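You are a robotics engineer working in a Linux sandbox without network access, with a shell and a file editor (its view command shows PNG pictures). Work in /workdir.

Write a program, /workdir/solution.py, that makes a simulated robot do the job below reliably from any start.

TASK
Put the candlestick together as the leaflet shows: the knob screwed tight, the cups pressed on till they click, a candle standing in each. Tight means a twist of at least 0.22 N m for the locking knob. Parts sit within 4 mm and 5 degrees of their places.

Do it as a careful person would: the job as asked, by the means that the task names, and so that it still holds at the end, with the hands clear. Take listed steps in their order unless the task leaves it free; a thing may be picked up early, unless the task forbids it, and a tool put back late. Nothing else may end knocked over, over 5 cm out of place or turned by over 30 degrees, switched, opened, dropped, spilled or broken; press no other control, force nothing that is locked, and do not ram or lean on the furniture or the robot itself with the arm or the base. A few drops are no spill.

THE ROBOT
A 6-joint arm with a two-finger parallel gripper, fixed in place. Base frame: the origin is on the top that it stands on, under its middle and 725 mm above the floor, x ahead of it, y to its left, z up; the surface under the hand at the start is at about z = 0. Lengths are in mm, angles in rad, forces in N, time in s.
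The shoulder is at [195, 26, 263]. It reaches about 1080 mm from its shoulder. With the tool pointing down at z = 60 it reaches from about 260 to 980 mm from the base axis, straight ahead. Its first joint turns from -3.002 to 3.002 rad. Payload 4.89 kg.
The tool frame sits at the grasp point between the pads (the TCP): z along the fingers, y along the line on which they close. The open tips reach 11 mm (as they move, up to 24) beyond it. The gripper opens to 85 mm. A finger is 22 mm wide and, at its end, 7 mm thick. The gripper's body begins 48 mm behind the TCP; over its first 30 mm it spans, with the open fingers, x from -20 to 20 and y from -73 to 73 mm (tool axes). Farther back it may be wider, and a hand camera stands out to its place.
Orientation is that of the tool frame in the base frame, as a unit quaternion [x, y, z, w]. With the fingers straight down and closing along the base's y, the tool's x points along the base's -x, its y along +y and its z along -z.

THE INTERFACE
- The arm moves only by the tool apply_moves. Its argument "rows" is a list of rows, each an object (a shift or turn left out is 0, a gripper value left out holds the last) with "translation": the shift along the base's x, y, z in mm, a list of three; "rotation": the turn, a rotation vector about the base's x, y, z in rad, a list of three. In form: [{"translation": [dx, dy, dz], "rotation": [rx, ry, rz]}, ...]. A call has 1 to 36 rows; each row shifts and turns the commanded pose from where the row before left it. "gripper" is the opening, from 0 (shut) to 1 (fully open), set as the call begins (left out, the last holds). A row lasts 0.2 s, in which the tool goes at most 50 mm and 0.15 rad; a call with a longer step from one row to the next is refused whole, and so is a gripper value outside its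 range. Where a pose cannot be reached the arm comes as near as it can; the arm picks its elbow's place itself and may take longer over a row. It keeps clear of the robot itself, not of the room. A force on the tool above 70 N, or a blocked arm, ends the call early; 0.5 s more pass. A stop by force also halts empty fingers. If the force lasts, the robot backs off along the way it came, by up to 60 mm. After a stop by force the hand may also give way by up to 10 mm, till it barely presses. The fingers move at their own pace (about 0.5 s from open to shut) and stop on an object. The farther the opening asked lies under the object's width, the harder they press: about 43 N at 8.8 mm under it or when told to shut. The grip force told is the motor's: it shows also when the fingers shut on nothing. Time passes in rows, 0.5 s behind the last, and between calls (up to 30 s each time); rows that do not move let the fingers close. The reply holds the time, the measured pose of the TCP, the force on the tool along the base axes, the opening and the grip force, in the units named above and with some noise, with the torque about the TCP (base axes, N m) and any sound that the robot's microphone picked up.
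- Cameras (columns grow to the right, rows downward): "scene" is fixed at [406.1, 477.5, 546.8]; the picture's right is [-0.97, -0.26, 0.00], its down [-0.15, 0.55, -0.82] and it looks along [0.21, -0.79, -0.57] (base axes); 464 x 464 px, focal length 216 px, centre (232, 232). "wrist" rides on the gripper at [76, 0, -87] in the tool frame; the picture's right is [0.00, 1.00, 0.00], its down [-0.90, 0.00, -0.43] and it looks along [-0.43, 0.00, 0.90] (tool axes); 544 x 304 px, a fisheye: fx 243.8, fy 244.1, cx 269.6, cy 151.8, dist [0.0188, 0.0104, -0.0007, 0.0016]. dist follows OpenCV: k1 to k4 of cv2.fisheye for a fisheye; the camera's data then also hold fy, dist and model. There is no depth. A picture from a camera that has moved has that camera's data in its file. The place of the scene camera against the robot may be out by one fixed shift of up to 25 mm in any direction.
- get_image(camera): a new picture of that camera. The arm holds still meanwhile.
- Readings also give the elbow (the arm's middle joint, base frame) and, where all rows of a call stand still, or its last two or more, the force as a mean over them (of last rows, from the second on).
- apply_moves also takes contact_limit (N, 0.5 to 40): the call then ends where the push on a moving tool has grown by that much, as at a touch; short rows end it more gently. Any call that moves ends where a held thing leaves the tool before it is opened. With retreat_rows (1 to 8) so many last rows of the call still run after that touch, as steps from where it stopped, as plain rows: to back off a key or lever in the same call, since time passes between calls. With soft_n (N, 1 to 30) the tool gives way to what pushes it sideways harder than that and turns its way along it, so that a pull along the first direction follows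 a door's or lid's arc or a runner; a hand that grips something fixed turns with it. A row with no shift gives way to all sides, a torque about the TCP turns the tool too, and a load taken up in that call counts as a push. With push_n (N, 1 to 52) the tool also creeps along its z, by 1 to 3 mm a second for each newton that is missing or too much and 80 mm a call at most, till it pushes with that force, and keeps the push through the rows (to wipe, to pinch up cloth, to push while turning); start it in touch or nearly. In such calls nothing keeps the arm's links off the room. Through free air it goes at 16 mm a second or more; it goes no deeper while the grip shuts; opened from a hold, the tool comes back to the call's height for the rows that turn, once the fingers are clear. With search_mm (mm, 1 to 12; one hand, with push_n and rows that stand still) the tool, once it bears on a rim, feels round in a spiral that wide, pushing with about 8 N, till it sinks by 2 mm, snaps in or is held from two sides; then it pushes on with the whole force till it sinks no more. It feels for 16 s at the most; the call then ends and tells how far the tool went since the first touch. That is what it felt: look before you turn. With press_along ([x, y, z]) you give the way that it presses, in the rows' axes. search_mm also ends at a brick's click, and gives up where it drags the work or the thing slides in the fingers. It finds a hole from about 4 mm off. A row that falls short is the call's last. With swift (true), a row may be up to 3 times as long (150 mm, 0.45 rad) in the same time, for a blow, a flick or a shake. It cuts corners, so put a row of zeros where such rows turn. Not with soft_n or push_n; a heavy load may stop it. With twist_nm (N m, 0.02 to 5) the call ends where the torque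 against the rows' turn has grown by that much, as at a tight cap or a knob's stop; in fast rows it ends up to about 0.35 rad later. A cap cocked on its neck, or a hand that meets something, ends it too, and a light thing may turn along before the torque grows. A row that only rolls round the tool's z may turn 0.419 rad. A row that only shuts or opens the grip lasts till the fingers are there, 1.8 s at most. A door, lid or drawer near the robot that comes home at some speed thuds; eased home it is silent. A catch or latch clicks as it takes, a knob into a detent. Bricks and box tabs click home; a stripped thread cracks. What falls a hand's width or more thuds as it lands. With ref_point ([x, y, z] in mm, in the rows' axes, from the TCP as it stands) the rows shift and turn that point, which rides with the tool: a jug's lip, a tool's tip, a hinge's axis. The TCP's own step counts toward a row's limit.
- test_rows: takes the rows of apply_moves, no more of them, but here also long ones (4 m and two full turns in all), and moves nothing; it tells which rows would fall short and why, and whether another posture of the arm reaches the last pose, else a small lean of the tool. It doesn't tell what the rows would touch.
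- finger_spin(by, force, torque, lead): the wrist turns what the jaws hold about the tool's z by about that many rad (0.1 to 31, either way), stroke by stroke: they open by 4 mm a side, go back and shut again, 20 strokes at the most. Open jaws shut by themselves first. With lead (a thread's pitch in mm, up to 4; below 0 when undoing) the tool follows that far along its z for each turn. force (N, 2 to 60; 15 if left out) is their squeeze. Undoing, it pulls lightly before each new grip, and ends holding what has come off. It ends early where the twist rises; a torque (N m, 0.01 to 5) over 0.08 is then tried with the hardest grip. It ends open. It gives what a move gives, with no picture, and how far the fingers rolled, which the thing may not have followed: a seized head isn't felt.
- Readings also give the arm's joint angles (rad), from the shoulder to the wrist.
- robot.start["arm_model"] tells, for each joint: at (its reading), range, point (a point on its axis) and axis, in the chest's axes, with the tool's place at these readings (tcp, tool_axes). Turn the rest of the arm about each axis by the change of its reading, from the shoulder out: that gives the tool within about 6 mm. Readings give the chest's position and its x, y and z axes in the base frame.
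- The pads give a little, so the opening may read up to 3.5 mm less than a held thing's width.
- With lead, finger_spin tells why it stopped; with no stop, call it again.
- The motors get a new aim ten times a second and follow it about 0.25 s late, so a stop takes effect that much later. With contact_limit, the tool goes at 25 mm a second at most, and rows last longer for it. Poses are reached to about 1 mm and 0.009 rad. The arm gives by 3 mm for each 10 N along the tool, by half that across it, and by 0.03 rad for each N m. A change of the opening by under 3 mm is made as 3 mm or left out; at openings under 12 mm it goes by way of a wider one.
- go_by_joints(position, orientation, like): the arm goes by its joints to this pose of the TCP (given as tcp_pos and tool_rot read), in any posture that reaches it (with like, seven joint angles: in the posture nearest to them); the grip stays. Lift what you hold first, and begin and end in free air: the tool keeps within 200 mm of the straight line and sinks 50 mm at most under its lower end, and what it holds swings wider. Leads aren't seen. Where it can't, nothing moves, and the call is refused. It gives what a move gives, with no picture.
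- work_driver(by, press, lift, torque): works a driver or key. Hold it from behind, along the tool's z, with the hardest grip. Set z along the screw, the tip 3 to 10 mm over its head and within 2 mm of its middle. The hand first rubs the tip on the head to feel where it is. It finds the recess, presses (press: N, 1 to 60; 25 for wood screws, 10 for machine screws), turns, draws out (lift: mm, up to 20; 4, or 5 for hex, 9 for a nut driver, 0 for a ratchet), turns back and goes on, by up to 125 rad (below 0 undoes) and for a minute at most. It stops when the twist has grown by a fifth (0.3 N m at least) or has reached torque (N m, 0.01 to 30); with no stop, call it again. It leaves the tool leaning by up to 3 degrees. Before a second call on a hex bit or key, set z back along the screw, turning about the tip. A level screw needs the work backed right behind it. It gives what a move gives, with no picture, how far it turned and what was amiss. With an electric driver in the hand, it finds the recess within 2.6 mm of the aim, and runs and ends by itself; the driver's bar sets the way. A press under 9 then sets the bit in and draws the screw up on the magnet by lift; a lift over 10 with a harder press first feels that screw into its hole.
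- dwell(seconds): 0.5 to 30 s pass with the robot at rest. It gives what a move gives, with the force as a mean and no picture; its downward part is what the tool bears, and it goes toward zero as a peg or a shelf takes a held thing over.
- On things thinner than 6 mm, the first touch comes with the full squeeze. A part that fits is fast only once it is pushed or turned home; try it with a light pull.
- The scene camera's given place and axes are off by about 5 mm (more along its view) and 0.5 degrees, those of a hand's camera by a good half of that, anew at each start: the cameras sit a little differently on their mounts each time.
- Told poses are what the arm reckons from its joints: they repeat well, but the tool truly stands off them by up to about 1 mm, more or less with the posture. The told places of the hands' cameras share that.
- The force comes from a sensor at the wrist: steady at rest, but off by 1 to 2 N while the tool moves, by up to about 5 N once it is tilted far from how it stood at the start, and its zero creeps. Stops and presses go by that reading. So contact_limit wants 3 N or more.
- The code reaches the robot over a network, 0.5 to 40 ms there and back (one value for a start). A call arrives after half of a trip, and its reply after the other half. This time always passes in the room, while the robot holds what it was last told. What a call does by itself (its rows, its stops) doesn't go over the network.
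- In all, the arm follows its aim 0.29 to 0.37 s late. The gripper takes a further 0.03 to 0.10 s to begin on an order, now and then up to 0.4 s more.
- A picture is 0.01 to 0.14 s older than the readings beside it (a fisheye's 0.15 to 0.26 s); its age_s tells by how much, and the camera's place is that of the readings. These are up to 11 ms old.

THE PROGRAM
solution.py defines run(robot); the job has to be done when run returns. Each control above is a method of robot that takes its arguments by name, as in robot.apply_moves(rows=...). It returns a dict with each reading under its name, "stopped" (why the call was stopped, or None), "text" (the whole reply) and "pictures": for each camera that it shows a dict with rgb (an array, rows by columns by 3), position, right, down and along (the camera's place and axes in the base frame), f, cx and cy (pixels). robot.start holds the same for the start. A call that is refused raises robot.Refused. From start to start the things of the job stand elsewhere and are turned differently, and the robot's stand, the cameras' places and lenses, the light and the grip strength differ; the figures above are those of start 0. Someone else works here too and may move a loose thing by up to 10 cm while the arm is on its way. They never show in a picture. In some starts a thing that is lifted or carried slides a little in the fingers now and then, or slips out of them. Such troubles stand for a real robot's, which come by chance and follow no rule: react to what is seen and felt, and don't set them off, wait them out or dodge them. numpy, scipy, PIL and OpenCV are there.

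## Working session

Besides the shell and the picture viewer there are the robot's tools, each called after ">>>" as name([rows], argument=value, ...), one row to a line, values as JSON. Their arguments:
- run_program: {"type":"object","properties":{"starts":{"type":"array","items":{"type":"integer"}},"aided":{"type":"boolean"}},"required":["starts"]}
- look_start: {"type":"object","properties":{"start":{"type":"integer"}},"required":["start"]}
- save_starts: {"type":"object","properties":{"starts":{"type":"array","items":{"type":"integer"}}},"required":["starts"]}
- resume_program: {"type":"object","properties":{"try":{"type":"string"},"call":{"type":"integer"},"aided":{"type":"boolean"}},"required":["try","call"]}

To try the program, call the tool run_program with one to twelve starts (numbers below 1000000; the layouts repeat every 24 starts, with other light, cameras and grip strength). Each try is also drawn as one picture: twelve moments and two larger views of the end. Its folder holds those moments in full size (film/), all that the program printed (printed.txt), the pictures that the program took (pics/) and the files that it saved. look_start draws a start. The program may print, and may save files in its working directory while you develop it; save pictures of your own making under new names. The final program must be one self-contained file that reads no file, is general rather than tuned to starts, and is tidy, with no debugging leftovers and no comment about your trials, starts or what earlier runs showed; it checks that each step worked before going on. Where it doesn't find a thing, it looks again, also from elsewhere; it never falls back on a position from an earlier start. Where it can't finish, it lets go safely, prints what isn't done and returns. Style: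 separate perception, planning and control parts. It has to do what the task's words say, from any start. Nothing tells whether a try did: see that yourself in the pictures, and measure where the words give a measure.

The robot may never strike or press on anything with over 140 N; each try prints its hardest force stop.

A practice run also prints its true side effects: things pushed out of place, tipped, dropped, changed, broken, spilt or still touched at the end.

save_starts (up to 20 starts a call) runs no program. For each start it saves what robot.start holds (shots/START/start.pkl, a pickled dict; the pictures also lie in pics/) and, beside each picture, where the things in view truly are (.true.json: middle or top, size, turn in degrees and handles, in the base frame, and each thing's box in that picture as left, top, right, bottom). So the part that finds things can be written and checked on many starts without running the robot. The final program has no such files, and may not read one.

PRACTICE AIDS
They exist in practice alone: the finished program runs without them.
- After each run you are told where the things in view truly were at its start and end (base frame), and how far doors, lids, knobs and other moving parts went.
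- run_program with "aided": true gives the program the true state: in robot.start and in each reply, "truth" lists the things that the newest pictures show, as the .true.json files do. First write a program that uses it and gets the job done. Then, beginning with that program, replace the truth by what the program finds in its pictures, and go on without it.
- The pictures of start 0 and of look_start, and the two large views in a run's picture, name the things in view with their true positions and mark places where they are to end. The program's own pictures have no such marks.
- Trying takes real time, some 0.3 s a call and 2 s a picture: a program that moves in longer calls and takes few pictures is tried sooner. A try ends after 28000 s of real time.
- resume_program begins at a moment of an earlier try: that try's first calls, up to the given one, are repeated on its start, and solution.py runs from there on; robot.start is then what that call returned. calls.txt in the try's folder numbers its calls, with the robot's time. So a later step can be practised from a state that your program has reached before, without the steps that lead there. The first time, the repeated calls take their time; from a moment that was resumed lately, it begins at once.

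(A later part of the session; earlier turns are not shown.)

>>> run_program(starts=[272,275,277,281,282,283,284,287], aided=true)

```text
start 272: the program ran to its end; ended at 3154 s after 1660 calls; force stops 0; side effects: none; picture: runs/029_start272/film.png
truly, at the start (base frame, mm): candlestick foot middle [606.0, -289.0, 57.0], turned -91.0 degrees; candlestick arm middle [859.0, -293.0, 40.0], turned -116.0 degrees; taper candle middle [433.0, -394.0, 54.0], turned 163.0 degrees; candlestick arm middle [821.0, -275.0, 40.0], turned -116.0 degrees; taper candle middle [385.0, -379.0, 54.0], turned 163.0 degrees; candlestick arm middle [783.0, -257.0, 40.0], turned -116.0 degrees; taper candle middle [337.0, -364.0, 54.0], turned 163.0 degrees; candlestick arm middle [745.0, -238.0, 40.0], turned -116.0 degrees; taper candle middle [289.0, -350.0, 54.0], turned 163.0 degrees; candle cup middle [460.0, -181.0, 18.0], turned -150.0 degrees; candle cup middle [138.0, -258.0, 18.0], turned 72.0 degrees; candle cup middle [540.0, -410.0, 18.0], turned 61.0 degrees; candle cup middle [536.0, -156.0, 18.0], turned -73.0 degrees; locking knob middle [449.0, -97.0, 20.0], turned -125.0 degrees
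truly, at the end (base frame, mm): candlestick foot middle [606.0, -289.0, 57.0], turned -91.0 degrees; candlestick arm middle [608.0, -224.0, 85.0], turned 89.0 degrees; taper candle middle [433.0, -394.0, 54.0], turned 163.0 degrees; candlestick arm middle [671.0, -290.0, 85.0], turned -1.0 degrees; taper candle middle [385.0, -379.0, 54.0], turned 163.0 degrees; candlestick arm middle [541.0, -288.0, 85.0], turned 179.0 degrees; taper candle middle [337.0, -364.0, 54.0], turned 163.0 degrees; candlestick arm middle [606.0, -354.0, 85.0], turned -91.0 degrees; taper candle middle [289.0, -350.0, 54.0], turned 163.0 degrees; candle cup middle [453.0, -187.0, 18.0], turned -165.0 degrees; candle cup middle [138.0, -258.0, 18.0], turned 72.0 degrees; candle cup middle [540.0, -410.0, 18.0], turned 61.0 degrees; candle cup middle [536.0, -156.0, 18.0], turned -73.0 degrees; locking knob middle [371.0, -168.0, 19.0], turned -86.0 degrees; leaflet middle [601.0, -565.0, 133.0], turned 180.0 degrees; arm holder middle [803.0, -266.0, 11.0], turned 155.0 degrees
Setback: the arm slipped out of the fingers.
Setback: the knob slipped out of the fingers.
Setback: no loose knob was found.
Setback: no loose knob was found.
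Setback: no loose knob was found.
Setback: no loose knob was found.
Setback: no loose knob was found.
Setback: no loose knob was found.
Setback: no loose knob was found.
Setback: no loose knob was found.
Setback: no loose knob was found.
Setback: no loose knob was found.
Setback: no loose knob was found.
Setback: no loose knob was found.
Setback: no loose knob was found.
Setback: no loose knob was found.
Setback: no loose knob was found.
Setback: no loose knob was found.
Setback: no loose knob was found.
Setback: no loose knob was found.
Setback: no loose knob was found.
Setback: no loose knob was found.
Setback: no loose knob was found.
Setback: no loose knob was found.
Setback: no loose knob was found.
Setback: no loose knob was found.
Setback: no loose knob was found.
Setback: no loose knob was found.
Setback: no loose knob was found.
Setback: no loose knob was found.
Setback: no loose knob was found.
Stopped: too much went wrong with the knobs.
Traceback (most recent call last):
  File "solution.py", line 2161, in run
    step()
    ~~~~^^
  File "solution.py", line 1845, in run
    self.mount_all(kind)
    ~~~~~~~~~~~~~~^^^^^^
  File "solution.py", line 1881, in mount_all
    raise Setback(f'too much went wrong with the {kind.name}s')
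<run_path>.Setback: too much went wrong with the knobs
Not mounted: 1 knob(s), 4 cup(s), 4 candle(s).

start 275: the program ran to its end; ended at 833 s after 466 calls; force stops 0; side effects: none; picture: runs/029_start275/film.png
truly, at the start (base frame, mm): candlestick foot middle [550.0, -272.0, 57.0], turned -179.0 degrees; candlestick arm middle [811.0, -241.0, 40.0], turned -114.0 degrees; taper candle middle [429.0, -302.0, 54.0], turned -170.0 degrees; candlestick arm middle [773.0, -224.0, 40.0], turned -114.0 degrees; taper candle middle [380.0, -310.0, 54.0], turned -170.0 degrees; candlestick arm middle [734.0, -207.0, 40.0], turned -114.0 degrees; taper candle middle [331.0, -319.0, 54.0], turned -170.0 degrees; candlestick arm middle [696.0, -191.0, 40.0], turned -114.0 degrees; taper candle middle [282.0, -328.0, 54.0], turned -170.0 degrees; candle cup middle [335.0, -105.0, 18.0], turned 79.0 degrees; candle cup middle [578.0, -386.0, 18.0], turned 0.0 degrees; candle cup middle [535.0, -155.0, 18.0], turned 128.0 degrees; candle cup middle [242.0, -414.0, 18.0], turned 0.0 degrees; locking knob middle [462.0, -42.0, 20.0], turned -14.0 degrees; arm holder middle [754.0, -215.0, 11.0], turned 156.0 degrees; candle holder middle [356.0, -315.0, 14.0], turned -170.0 degrees
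truly, at the end (base frame, mm): candlestick foot middle [550.0, -271.0, 57.0], turned -179.0 degrees; candlestick arm middle [549.0, -207.0, 85.0], turned 90.0 degrees; taper candle middle [553.0, -380.0, 165.0], turned -154.0 degrees; candlestick arm middle [615.0, -270.0, 86.0], turned 1.0 degrees; taper candle middle [549.0, -162.0, 165.0], turned -138.0 degrees; candlestick arm middle [485.0, -272.0, 86.0], turned -179.0 degrees; taper candle middle [441.0, -273.0, 166.0], turned -153.0 degrees; candlestick arm middle [552.0, -336.0, 85.0], turned -88.0 degrees; taper candle middle [660.0, -269.0, 165.0], turned -124.0 degrees; candle cup middle [441.0, -274.0, 120.0], turned 37.0 degrees; candle cup middle [553.0, -380.0, 120.0], turned -14.0 degrees; candle cup middle [659.0, -269.0, 120.0], turned 84.0 degrees; candle cup middle [549.0, -162.0, 120.0], turned -180.0 degrees; locking knob middle [550.0, -271.0, 122.0], turned -56.0 degrees; leaflet middle [617.0, -537.0, 133.0], turned -179.0 degrees; candle holder middle [356.0, -315.0, 14.0], turned -170.0 degrees
Setback: the arm slipped out of the fingers.
Setback: the arm slipped out of the fingers.
Setback: the arm slipped out of the fingers.
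Setback: the arm slipped out of the fingers.
Setback: the grip on the knob is 20 mm wide.
Setback: the knob is not where it was.
Setback: the knob slipped out of the fingers.
The candlestick is put together.

start 277: the program ran to its end; ended at 691 s after 406 calls; force stops 0; side effects: none; picture: runs/029_start277/film.png
truly, at the start (base frame, mm): candlestick foot middle [533.0, -2.0, 57.0], turned -56.0 degrees; candlestick arm middle [276.0, 201.0, 40.0], turned 19.0 degrees; taper candle middle [681.0, -180.0, 54.0], turned -20.0 degrees; candlestick arm middle [290.0, 161.0, 40.0], turned 19.0 degrees; taper candle middle [728.0, -197.0, 54.0], turned -20.0 degrees; candlestick arm middle [304.0, 121.0, 40.0], turned 19.0 degrees; taper candle middle [775.0, -214.0, 54.0], turned -20.0 degrees; candlestick arm middle [317.0, 82.0, 40.0], turned 19.0 degrees; taper candle middle [822.0, -231.0, 54.0], turned -20.0 degrees; candle cup middle [606.0, -336.0, 18.0], turned -51.0 degrees; candle cup middle [411.0, -191.0, 18.0], turned 155.0 degrees; candle cup middle [487.0, -218.0, 18.0], turned -100.0 degrees; candle cup middle [579.0, -149.0, 18.0], turned 92.0 degrees; locking knob middle [456.0, 199.0, 20.0], turned -121.0 degrees; cup holder middle [647.0, -268.0, 12.0], turned -41.0 degrees; candle holder middle [752.0, -206.0, 14.0], turned -20.0 degrees
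truly, at the end (base frame, mm): candlestick foot middle [533.0, -2.0, 57.0], turned -56.0 degrees; candlestick arm middle [480.0, -39.0, 86.0], turned -146.0 degrees; taper candle middle [625.0, 58.0, 165.0], turned -12.0 degrees; candlestick arm middle [498.0, 52.0, 85.0], turned 123.0 degrees; taper candle middle [595.0, -92.0, 165.0], turned 3.0 degrees; candlestick arm middle [570.0, -56.0, 85.0], turned -55.0 degrees; taper candle middle [474.0, 89.0, 165.0], turned -1.0 degrees; candlestick arm middle [587.0, 34.0, 86.0], turned 33.0 degrees; taper candle middle [443.0, -63.0, 166.0], turned -32.0 degrees; candle cup middle [474.0, 89.0, 120.0], turned 146.0 degrees; candle cup middle [595.0, -92.0, 120.0], turned 132.0 degrees; candle cup middle [443.0, -63.0, 120.0], turned -126.0 degrees; candle cup middle [624.0, 58.0, 120.0], turned 126.0 degrees; locking knob middle [533.0, -2.0, 122.0], turned -22.0 degrees; leaflet middle [737.0, 139.0, 133.0], turned -44.0 degrees; arm holder middle [296.0, 141.0, 11.0], turned -71.0 degrees
Setback: the candle is not where it was.
Setback: the candle slipped out of the fingers.
Setback: the candle slipped out of the fingers.
Setback: the candle slipped out of the fingers.
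Setback: the candle slipped out of the fingers.
The candlestick is put together.

start 281: the program ran to its end; ended at 1173 s after 681 calls; force stops 0; side effects: none; picture: runs/029_start281/film.png
truly, at the start (base frame, mm): candlestick foot middle [220.0, -399.0, 57.0], turned -87.0 degrees; candlestick arm middle [337.0, -131.0, 40.0], turned -35.0 degrees; taper candle middle [328.0, -611.0, 54.0], turned -100.0 degrees; candlestick arm middle [313.0, -165.0, 40.0], turned -35.0 degrees; taper candle middle [319.0, -660.0, 54.0], turned -100.0 degrees; candlestick arm middle [289.0, -200.0, 40.0], turned -35.0 degrees; taper candle middle [310.0, -709.0, 54.0], turned -100.0 degrees; candlestick arm middle [264.0, -234.0, 40.0], turned -35.0 degrees; taper candle middle [300.0, -759.0, 54.0], turned -100.0 degrees; candle cup middle [416.0, -588.0, 18.0], turned 109.0 degrees; candle cup middle [242.0, -517.0, 18.0], turned 28.0 degrees; candle cup middle [76.0, -531.0, 18.0], turned -32.0 degrees; candle cup middle [112.0, -741.0, 18.0], turned -21.0 degrees; locking knob middle [40.0, -459.0, 20.0], turned -91.0 degrees
truly, at the end (base frame, mm): candlestick foot middle [221.0, -399.0, 57.0], turned -87.0 degrees; candlestick arm middle [218.0, -334.0, 85.0], turned 92.0 degrees; taper candle middle [226.0, -508.0, 166.0], turned -138.0 degrees; candlestick arm middle [156.0, -403.0, 85.0], turned -176.0 degrees; taper candle middle [217.0, -290.0, 165.0], turned -116.0 degrees; candlestick arm middle [224.0, -463.0, 86.0], turned -87.0 degrees; taper candle middle [329.0, -394.0, 166.0], turned -87.0 degrees; candlestick arm middle [285.0, -396.0, 86.0], turned 3.0 degrees; taper candle middle [112.0, -406.0, 165.0], turned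 -127.0 degrees; candle cup middle [217.0, -290.0, 120.0], turned 164.0 degrees; candle cup middle [330.0, -393.0, 120.0], turned 31.0 degrees; candle cup middle [226.0, -508.0, 120.0], turned 31.0 degrees; candle cup middle [111.0, -406.0, 120.0], turned -168.0 degrees; locking knob middle [221.0, -399.0, 122.0], turned -95.0 degrees; cup holder middle [215.0, -660.0, 12.0], turned -90.0 degrees; arm holder middle [300.0, -183.0, 11.0], turned -125.0 degrees
Setback: the arm slipped out of the fingers.
Setback: the arm slipped out of the fingers.
Setback: the arm slipped out of the fingers.
Setback: the knob slipped out of the fingers.
Setback: the knob slipped out of the fingers.
Setback: the candle slipped out of the fingers.
Setback: the candle slipped out of the fingers.
Setback: the candle slipped out of the fingers.
Setback: the candle slipped out of the fingers.
Setback: the candle slipped out of the fingers.
The candlestick is put together.

start 282: the program ran to its end; ended at 927 s after 527 calls; force stops 0; side effects: none; picture: runs/029_start282/film.png
truly, at the start (base frame, mm): candlestick foot middle [521.0, -259.0, 57.0], turned 75.0 degrees; candlestick arm middle [807.0, -386.0, 40.0], turned -70.0 degrees; taper candle middle [315.0, -395.0, 54.0], turned 180.0 degrees; candlestick arm middle [768.0, -401.0, 40.0], turned -70.0 degrees; taper candle middle [265.0, -395.0, 54.0], turned 180.0 degrees; candlestick arm middle [728.0, -416.0, 40.0], turned -70.0 degrees; taper candle middle [215.0, -395.0, 54.0], turned 180.0 degrees; candlestick arm middle [689.0, -430.0, 40.0], turned -70.0 degrees; taper candle middle [165.0, -395.0, 54.0], turned 180.0 degrees; candle cup middle [244.0, -473.0, 18.0], turned -86.0 degrees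; candle cup middle [255.0, -323.0, 18.0], turned -32.0 degrees; candle cup middle [384.0, -225.0, 18.0], turned -151.0 degrees; candle cup middle [380.0, -454.0, 18.0], turned 177.0 degrees; locking knob middle [519.0, -402.0, 20.0], turned 80.0 degrees; cup holder middle [240.0, -265.0, 12.0], turned 180.0 degrees; candle holder middle [240.0, -395.0, 14.0], turned 180.0 degrees
truly, at the end (base frame, mm): candlestick foot middle [521.0, -259.0, 57.0], turned 75.0 degrees; candlestick arm middle [538.0, -197.0, 86.0], turned 74.0 degrees; candlestick arm middle [458.0, -242.0, 86.0], turned 165.0 degrees; taper candle middle [416.0, -230.0, 166.0], turned -151.0 degrees; candlestick arm middle [583.0, -276.0, 86.0], turned -15.0 degrees; taper candle middle [627.0, -290.0, 165.0], turned -166.0 degrees; candlestick arm middle [503.0, -321.0, 85.0], turned -106.0 degrees; taper candle middle [490.0, -365.0, 165.0], turned -139.0 degrees; candle cup middle [550.0, -154.0, 120.0], turned -26.0 degrees; candle cup middle [627.0, -287.0, 120.0], turned -1.0 degrees; candle cup middle [491.0, -364.0, 120.0], turned -151.0 degrees; candle cup middle [416.0, -230.0, 120.0], turned -138.0 degrees; locking knob middle [521.0, -259.0, 122.0], turned -179.0 degrees; leaflet middle [566.0, -610.0, 133.0], turned 179.0 degrees; cup holder middle [240.0, -265.0, 12.0], turned -180.0 degrees; candle holder middle [240.0, -401.0, 14.0], turned 177.0 degrees
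Setback: the arm slipped out of the fingers.
Setback: the arm slipped out of the fingers.
Setback: the arm slipped out of the fingers.
Setback: the arm slipped out of the fingers.
Setback: the knob slipped out of the fingers.
Setback: the grip on the knob is 20 mm wide.
Setback: the knob is not where it was.
Setback: the knob slipped out of the fingers.
Setback: the candle slipped out of the fingers.
The candlestick is put together.

start 283: the program ran to its end; ended at 983 s after 584 calls; force stops 0; side effects: none; picture: runs/029_start283/film.png
truly, at the start (base frame, mm): candlestick foot middle [532.0, -257.0, 57.0], turned 82.0 degrees; candlestick arm middle [863.0, -141.0, 40.0], turned -52.0 degrees; taper candle middle [353.0, -345.0, 54.0], turned -161.0 degrees; candlestick arm middle [830.0, -167.0, 40.0], turned -52.0 degrees; taper candle middle [306.0, -361.0, 54.0], turned -161.0 degrees; candlestick arm middle [797.0, -193.0, 40.0], turned -52.0 degrees; taper candle middle [258.0, -377.0, 54.0], turned -161.0 degrees; candlestick arm middle [764.0, -219.0, 40.0], turned -52.0 degrees; taper candle middle [211.0, -394.0, 54.0], turned -161.0 degrees; candle cup middle [512.0, -136.0, 18.0], turned -74.0 degrees; candle cup middle [176.0, -206.0, 18.0], turned -11.0 degrees; candle cup middle [112.0, -281.0, 18.0], turned 82.0 degrees; candle cup middle [457.0, -397.0, 18.0], turned -103.0 degrees; locking knob middle [504.0, -68.0, 20.0], turned -166.0 degrees; cup holder middle [300.0, -228.0, 12.0], turned -168.0 degrees; candle holder middle [282.0, -369.0, 14.0], turned -161.0 degrees
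truly, at the end (base frame, mm): candlestick foot middle [532.0, -257.0, 57.0], turned 82.0 degrees; candlestick arm middle [541.0, -193.0, 85.0], turned 82.0 degrees; taper candle middle [548.0, -148.0, 165.0], turned -124.0 degrees; candlestick arm middle [468.0, -248.0, 85.0], turned 171.0 degrees; taper candle middle [424.0, -241.0, 165.0], turned -138.0 degrees; candlestick arm middle [596.0, -265.0, 85.0], turned -7.0 degrees; taper candle middle [640.0, -271.0, 165.0], turned -124.0 degrees; candlestick arm middle [523.0, -321.0, 86.0], turned -98.0 degrees; taper candle middle [517.0, -365.0, 166.0], turned -152.0 degrees; candle cup middle [424.0, -241.0, 120.0], turned -22.0 degrees; candle cup middle [640.0, -271.0, 120.0], turned -75.0 degrees; candle cup middle [548.0, -149.0, 120.0], turned 152.0 degrees; candle cup middle [517.0, -365.0, 120.0], turned -10.0 degrees; locking knob middle [532.0, -257.0, 122.0], turned 147.0 degrees; leaflet middle [537.0, -561.0, 133.0], turned 180.0 degrees; cup holder middle [300.0, -228.0, 12.0], turned -168.0 degrees
Setback: the arm slipped out of the fingers.
Setback: the arm slipped out of the fingers.
Setback: the knob slipped out of the fingers.
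Setback: the cup slipped out of the fingers.
Setback: the cup slipped out of the fingers.
Setback: the candle slipped out of the fingers.
Setback: the candle slipped out of the fingers.
The candlestick is put together.

start 284: the program ran to its end; ended at 777 s after 448 calls; force stops 0; side effects: none; picture: runs/029_start284/film.png
truly, at the start (base frame, mm): candlestick foot middle [605.0, -97.0, 57.0], turned 108.0 degrees; candlestick arm middle [873.0, -203.0, 40.0], turned -102.0 degrees; taper candle middle [386.0, -375.0, 54.0], turned 163.0 degrees; candlestick arm middle [832.0, -195.0, 40.0], turned -102.0 degrees; taper candle middle [338.0, -361.0, 54.0], turned 163.0 degrees; candlestick arm middle [791.0, -186.0, 40.0], turned -102.0 degrees; taper candle middle [290.0, -346.0, 54.0], turned 163.0 degrees; candlestick arm middle [750.0, -178.0, 40.0], turned -102.0 degrees; taper candle middle [243.0, -332.0, 54.0], turned 163.0 degrees; candle cup middle [146.0, -361.0, 18.0], turned -136.0 degrees; candle cup middle [525.0, -303.0, 18.0], turned -78.0 degrees; candle cup middle [145.0, -277.0, 18.0], turned 70.0 degrees; candle cup middle [462.0, -297.0, 18.0], turned -120.0 degrees; locking knob middle [539.0, -233.0, 20.0], turned -105.0 degrees; cup holder middle [290.0, -215.0, 12.0], turned 180.0 degrees; candle holder middle [314.0, -353.0, 14.0], turned 163.0 degrees
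truly, at the end (base frame, mm): candlestick foot middle [605.0, -97.0, 57.0], turned 108.0 degrees; candlestick arm middle [585.0, -36.0, 85.0], turned 108.0 degrees; taper candle middle [638.0, -201.0, 166.0], turned -164.0 degrees; candlestick arm middle [667.0, -77.0, 85.0], turned 18.0 degrees; taper candle middle [502.0, -132.0, 166.0], turned -164.0 degrees; candlestick arm middle [544.0, -118.0, 86.0], turned -161.0 degrees; taper candle middle [709.0, -64.0, 165.0], turned -118.0 degrees; candlestick arm middle [625.0, -159.0, 86.0], turned -72.0 degrees; taper candle middle [571.0, 7.0, 165.0], turned -133.0 degrees; candle cup middle [709.0, -64.0, 120.0], turned -14.0 degrees; candle cup middle [502.0, -132.0, 120.0], turned -59.0 degrees; candle cup middle [571.0, 7.0, 119.0], turned 160.0 degrees; candle cup middle [638.0, -201.0, 120.0], turned -87.0 degrees; locking knob middle [605.0, -97.0, 122.0], turned -171.0 degrees; arm holder middle [811.0, -190.0, 11.0], turned 168.0 degrees; cup holder middle [290.0, -215.0, 12.0], turned -180.0 degrees
Setback: the knob slipped out of the fingers.
Setback: the cup slipped out of the fingers.
Setback: the cup slipped out of the fingers.
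Setback: the cup slipped out of the fingers.
The candlestick is put together.

start 287: the program ran to its end; ended at 2570 s after 1521 calls; force stops 0; side effects: none; picture: runs/029_start287/film.png
truly, at the start (base frame, mm): candlestick foot middle [265.0, -399.0, 57.0], turned 178.0 degrees; candlestick arm middle [432.0, -125.0, 40.0], turned -29.0 degrees; taper candle middle [391.0, -607.0, 54.0], turned -92.0 degrees; candlestick arm middle [411.0, -161.0, 40.0], turned -29.0 degrees; taper candle middle [389.0, -657.0, 54.0], turned -92.0 degrees; candlestick arm middle [390.0, -198.0, 40.0], turned -29.0 degrees; taper candle middle [387.0, -707.0, 54.0], turned -92.0 degrees; candlestick arm middle [370.0, -235.0, 40.0], turned -29.0 degrees; taper candle middle [386.0, -757.0, 54.0], turned -92.0 degrees; candle cup middle [197.0, -558.0, 18.0], turned 85.0 degrees; candle cup middle [198.0, -636.0, 18.0], turned 106.0 degrees; candle cup middle [177.0, -728.0, 18.0], turned -32.0 degrees; candle cup middle [435.0, -852.0, 18.0], turned -76.0 degrees; locking knob middle [299.0, -521.0, 20.0], turned -14.0 degrees; leaflet middle [569.0, -518.0, 133.0], turned -83.0 degrees; arm holder middle [400.0, -179.0, 11.0], turned -119.0 degrees
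truly, at the end (base frame, mm): candlestick foot middle [265.0, -399.0, 57.0], turned 178.0 degrees; candlestick arm middle [267.0, -335.0, 85.0], turned 88.0 degrees; taper candle middle [391.0, -607.0, 54.0], turned -92.0 degrees; candlestick arm middle [200.0, -398.0, 85.0], turned 178.0 degrees; taper candle middle [389.0, -657.0, 54.0], turned -92.0 degrees; candlestick arm middle [330.0, -401.0, 85.0], turned -2.0 degrees; taper candle middle [387.0, -707.0, 54.0], turned -92.0 degrees; candlestick arm middle [263.0, -464.0, 85.0], turned -92.0 degrees; taper candle middle [386.0, -757.0, 54.0], turned -92.0 degrees; candle cup middle [197.0, -558.0, 18.0], turned 85.0 degrees; candle cup middle [198.0, -636.0, 18.0], turned 106.0 degrees; candle cup middle [177.0, -728.0, 18.0], turned -32.0 degrees; candle cup middle [435.0, -852.0, 18.0], turned -76.0 degrees; locking knob middle [512.0, -254.0, 19.0], turned -19.0 degrees; leaflet middle [569.0, -518.0, 133.0], turned -83.0 degrees; arm holder middle [400.0, -180.0, 11.0], turned -119.0 degrees
Setback: the arm slipped out of the fingers.
Setback: the arm slipped out of the fingers.
Setback: the knob slipped out of the fingers.
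Setback: no loose knob was found.
Setback: no loose knob was found.
Setback: no loose knob was found.
Setback: no loose knob was found.
Setback: no loose knob was found.
Setback: no loose knob was found.
Setback: no loose knob was found.
Setback: no loose knob was found.
Setback: no loose knob was found.
Setback: no loose knob was found.
Setback: no loose knob was found.
Setback: no loose knob was found.
Setback: no loose knob was found.
Setback: no loose knob was found.
Setback: no loose knob was found.
Setback: no loose knob was found.
Setback: no loose knob was found.
Setback: no loose knob was found.
Setback: no loose knob was found.
Setback: no loose knob was found.
Setback: no loose knob was found.
Setback: no loose knob was found.
Setback: no loose knob was found.
Setback: no loose knob was found.
Setback: no loose knob was found.
Setback: no loose knob was found.
Setback: no loose knob was found.
Setback: no loose knob was found.
Setback: no loose knob was found.
Stopped: too much went wrong with the knobs.
Traceback (most recent call last):
  File "solution.py", line 2161, in run
    step()
    ~~~~^^
  File "solution.py", line 1845, in run
    self.mount_all(kind)
    ~~~~~~~~~~~~~~^^^^^^
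  File "solution.py", line 1881, in mount_all
    raise Setback(f'too much went wrong with the {kind.name}s')
<run_path>.Setback: too much went wrong with the knobs
Not mounted: 1 knob(s), 4 cup(s), 4 candle(s).
```

```bash
cd /workdir; ls; ls src dev runs | head -100; wc -l src/*.py; cat dev/mk.sh; cat dev/nt.sh
```

```text
bak
dev
pics
runs
shots
solution.py
src
start0
view
dev:
cal9.pkl
chk.py
crop.py
drop.py
ed.py
foot.py
geo.py
harness.py
ins.sh
knobtest.py
lay.py
lg.sh
lib.py
lib0.py
m2.py
m3.py
m_foot.py
mk.sh
mont.py
nt.sh
o2.py
o3.py
ortho.py
par.sh
seg.sh
survey_only.py
t1.py
t10.py
t11.py
t12.py
t13.py
t14.py
t15.py
t16.py
t17.py
t18.py
t19.py
t2.py
t20.py
t3.py
t4.py
t5.py
t6.py
t7.py
t8.py
t9.py
vw.py
x1.py
x2.py
x3.py
x4.py
xh.py

runs:
002_start1
004_start16
005_start9
006_start9
007_start9
008_start9
009_start9
010_start9
011_start1
011_start10
011_start4
012_start0
012_start12
012_start20
012_start22
012_start3
012_start5
012_start6
012_start8
013_start0
013_start13
013_start20
013_start9
014_start0
014_start1
014_start10
014_start12
014_start16
014_start4
015_start0
016_start4
017_start100
017_start101
017_start102
017_start107
017_start108
017_start112
018_start13
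018_start2
018_start7
018_start9
019_start2
019_start7
019_start9
020_start123
   104 src/a_geometry.py
   246 src/b_shapes.py
   169 src/c_world.py
   260 src/d_camera.py
   109 src/e_chart.py
   171 src/f_recognise.py
    64 src/g_kin.py
   330 src/h_plan.py
   141 src/i_hand.py
   227 src/j_scout.py
   345 src/k_job.py
  2166 total
#!/bin/bash
cd /workdir; cat src/[a-z]_*.py dev/harness.py "$@" > solution.py
#!/bin/bash
# notes of a run, with the number of the call before each
D=/workdir/runs/$1
awk '/^\[/{n=$1} /^   #/{sub(/^   # /,""); print n, $0}' $D/log.txt | cut -c1-${2:-170}
```

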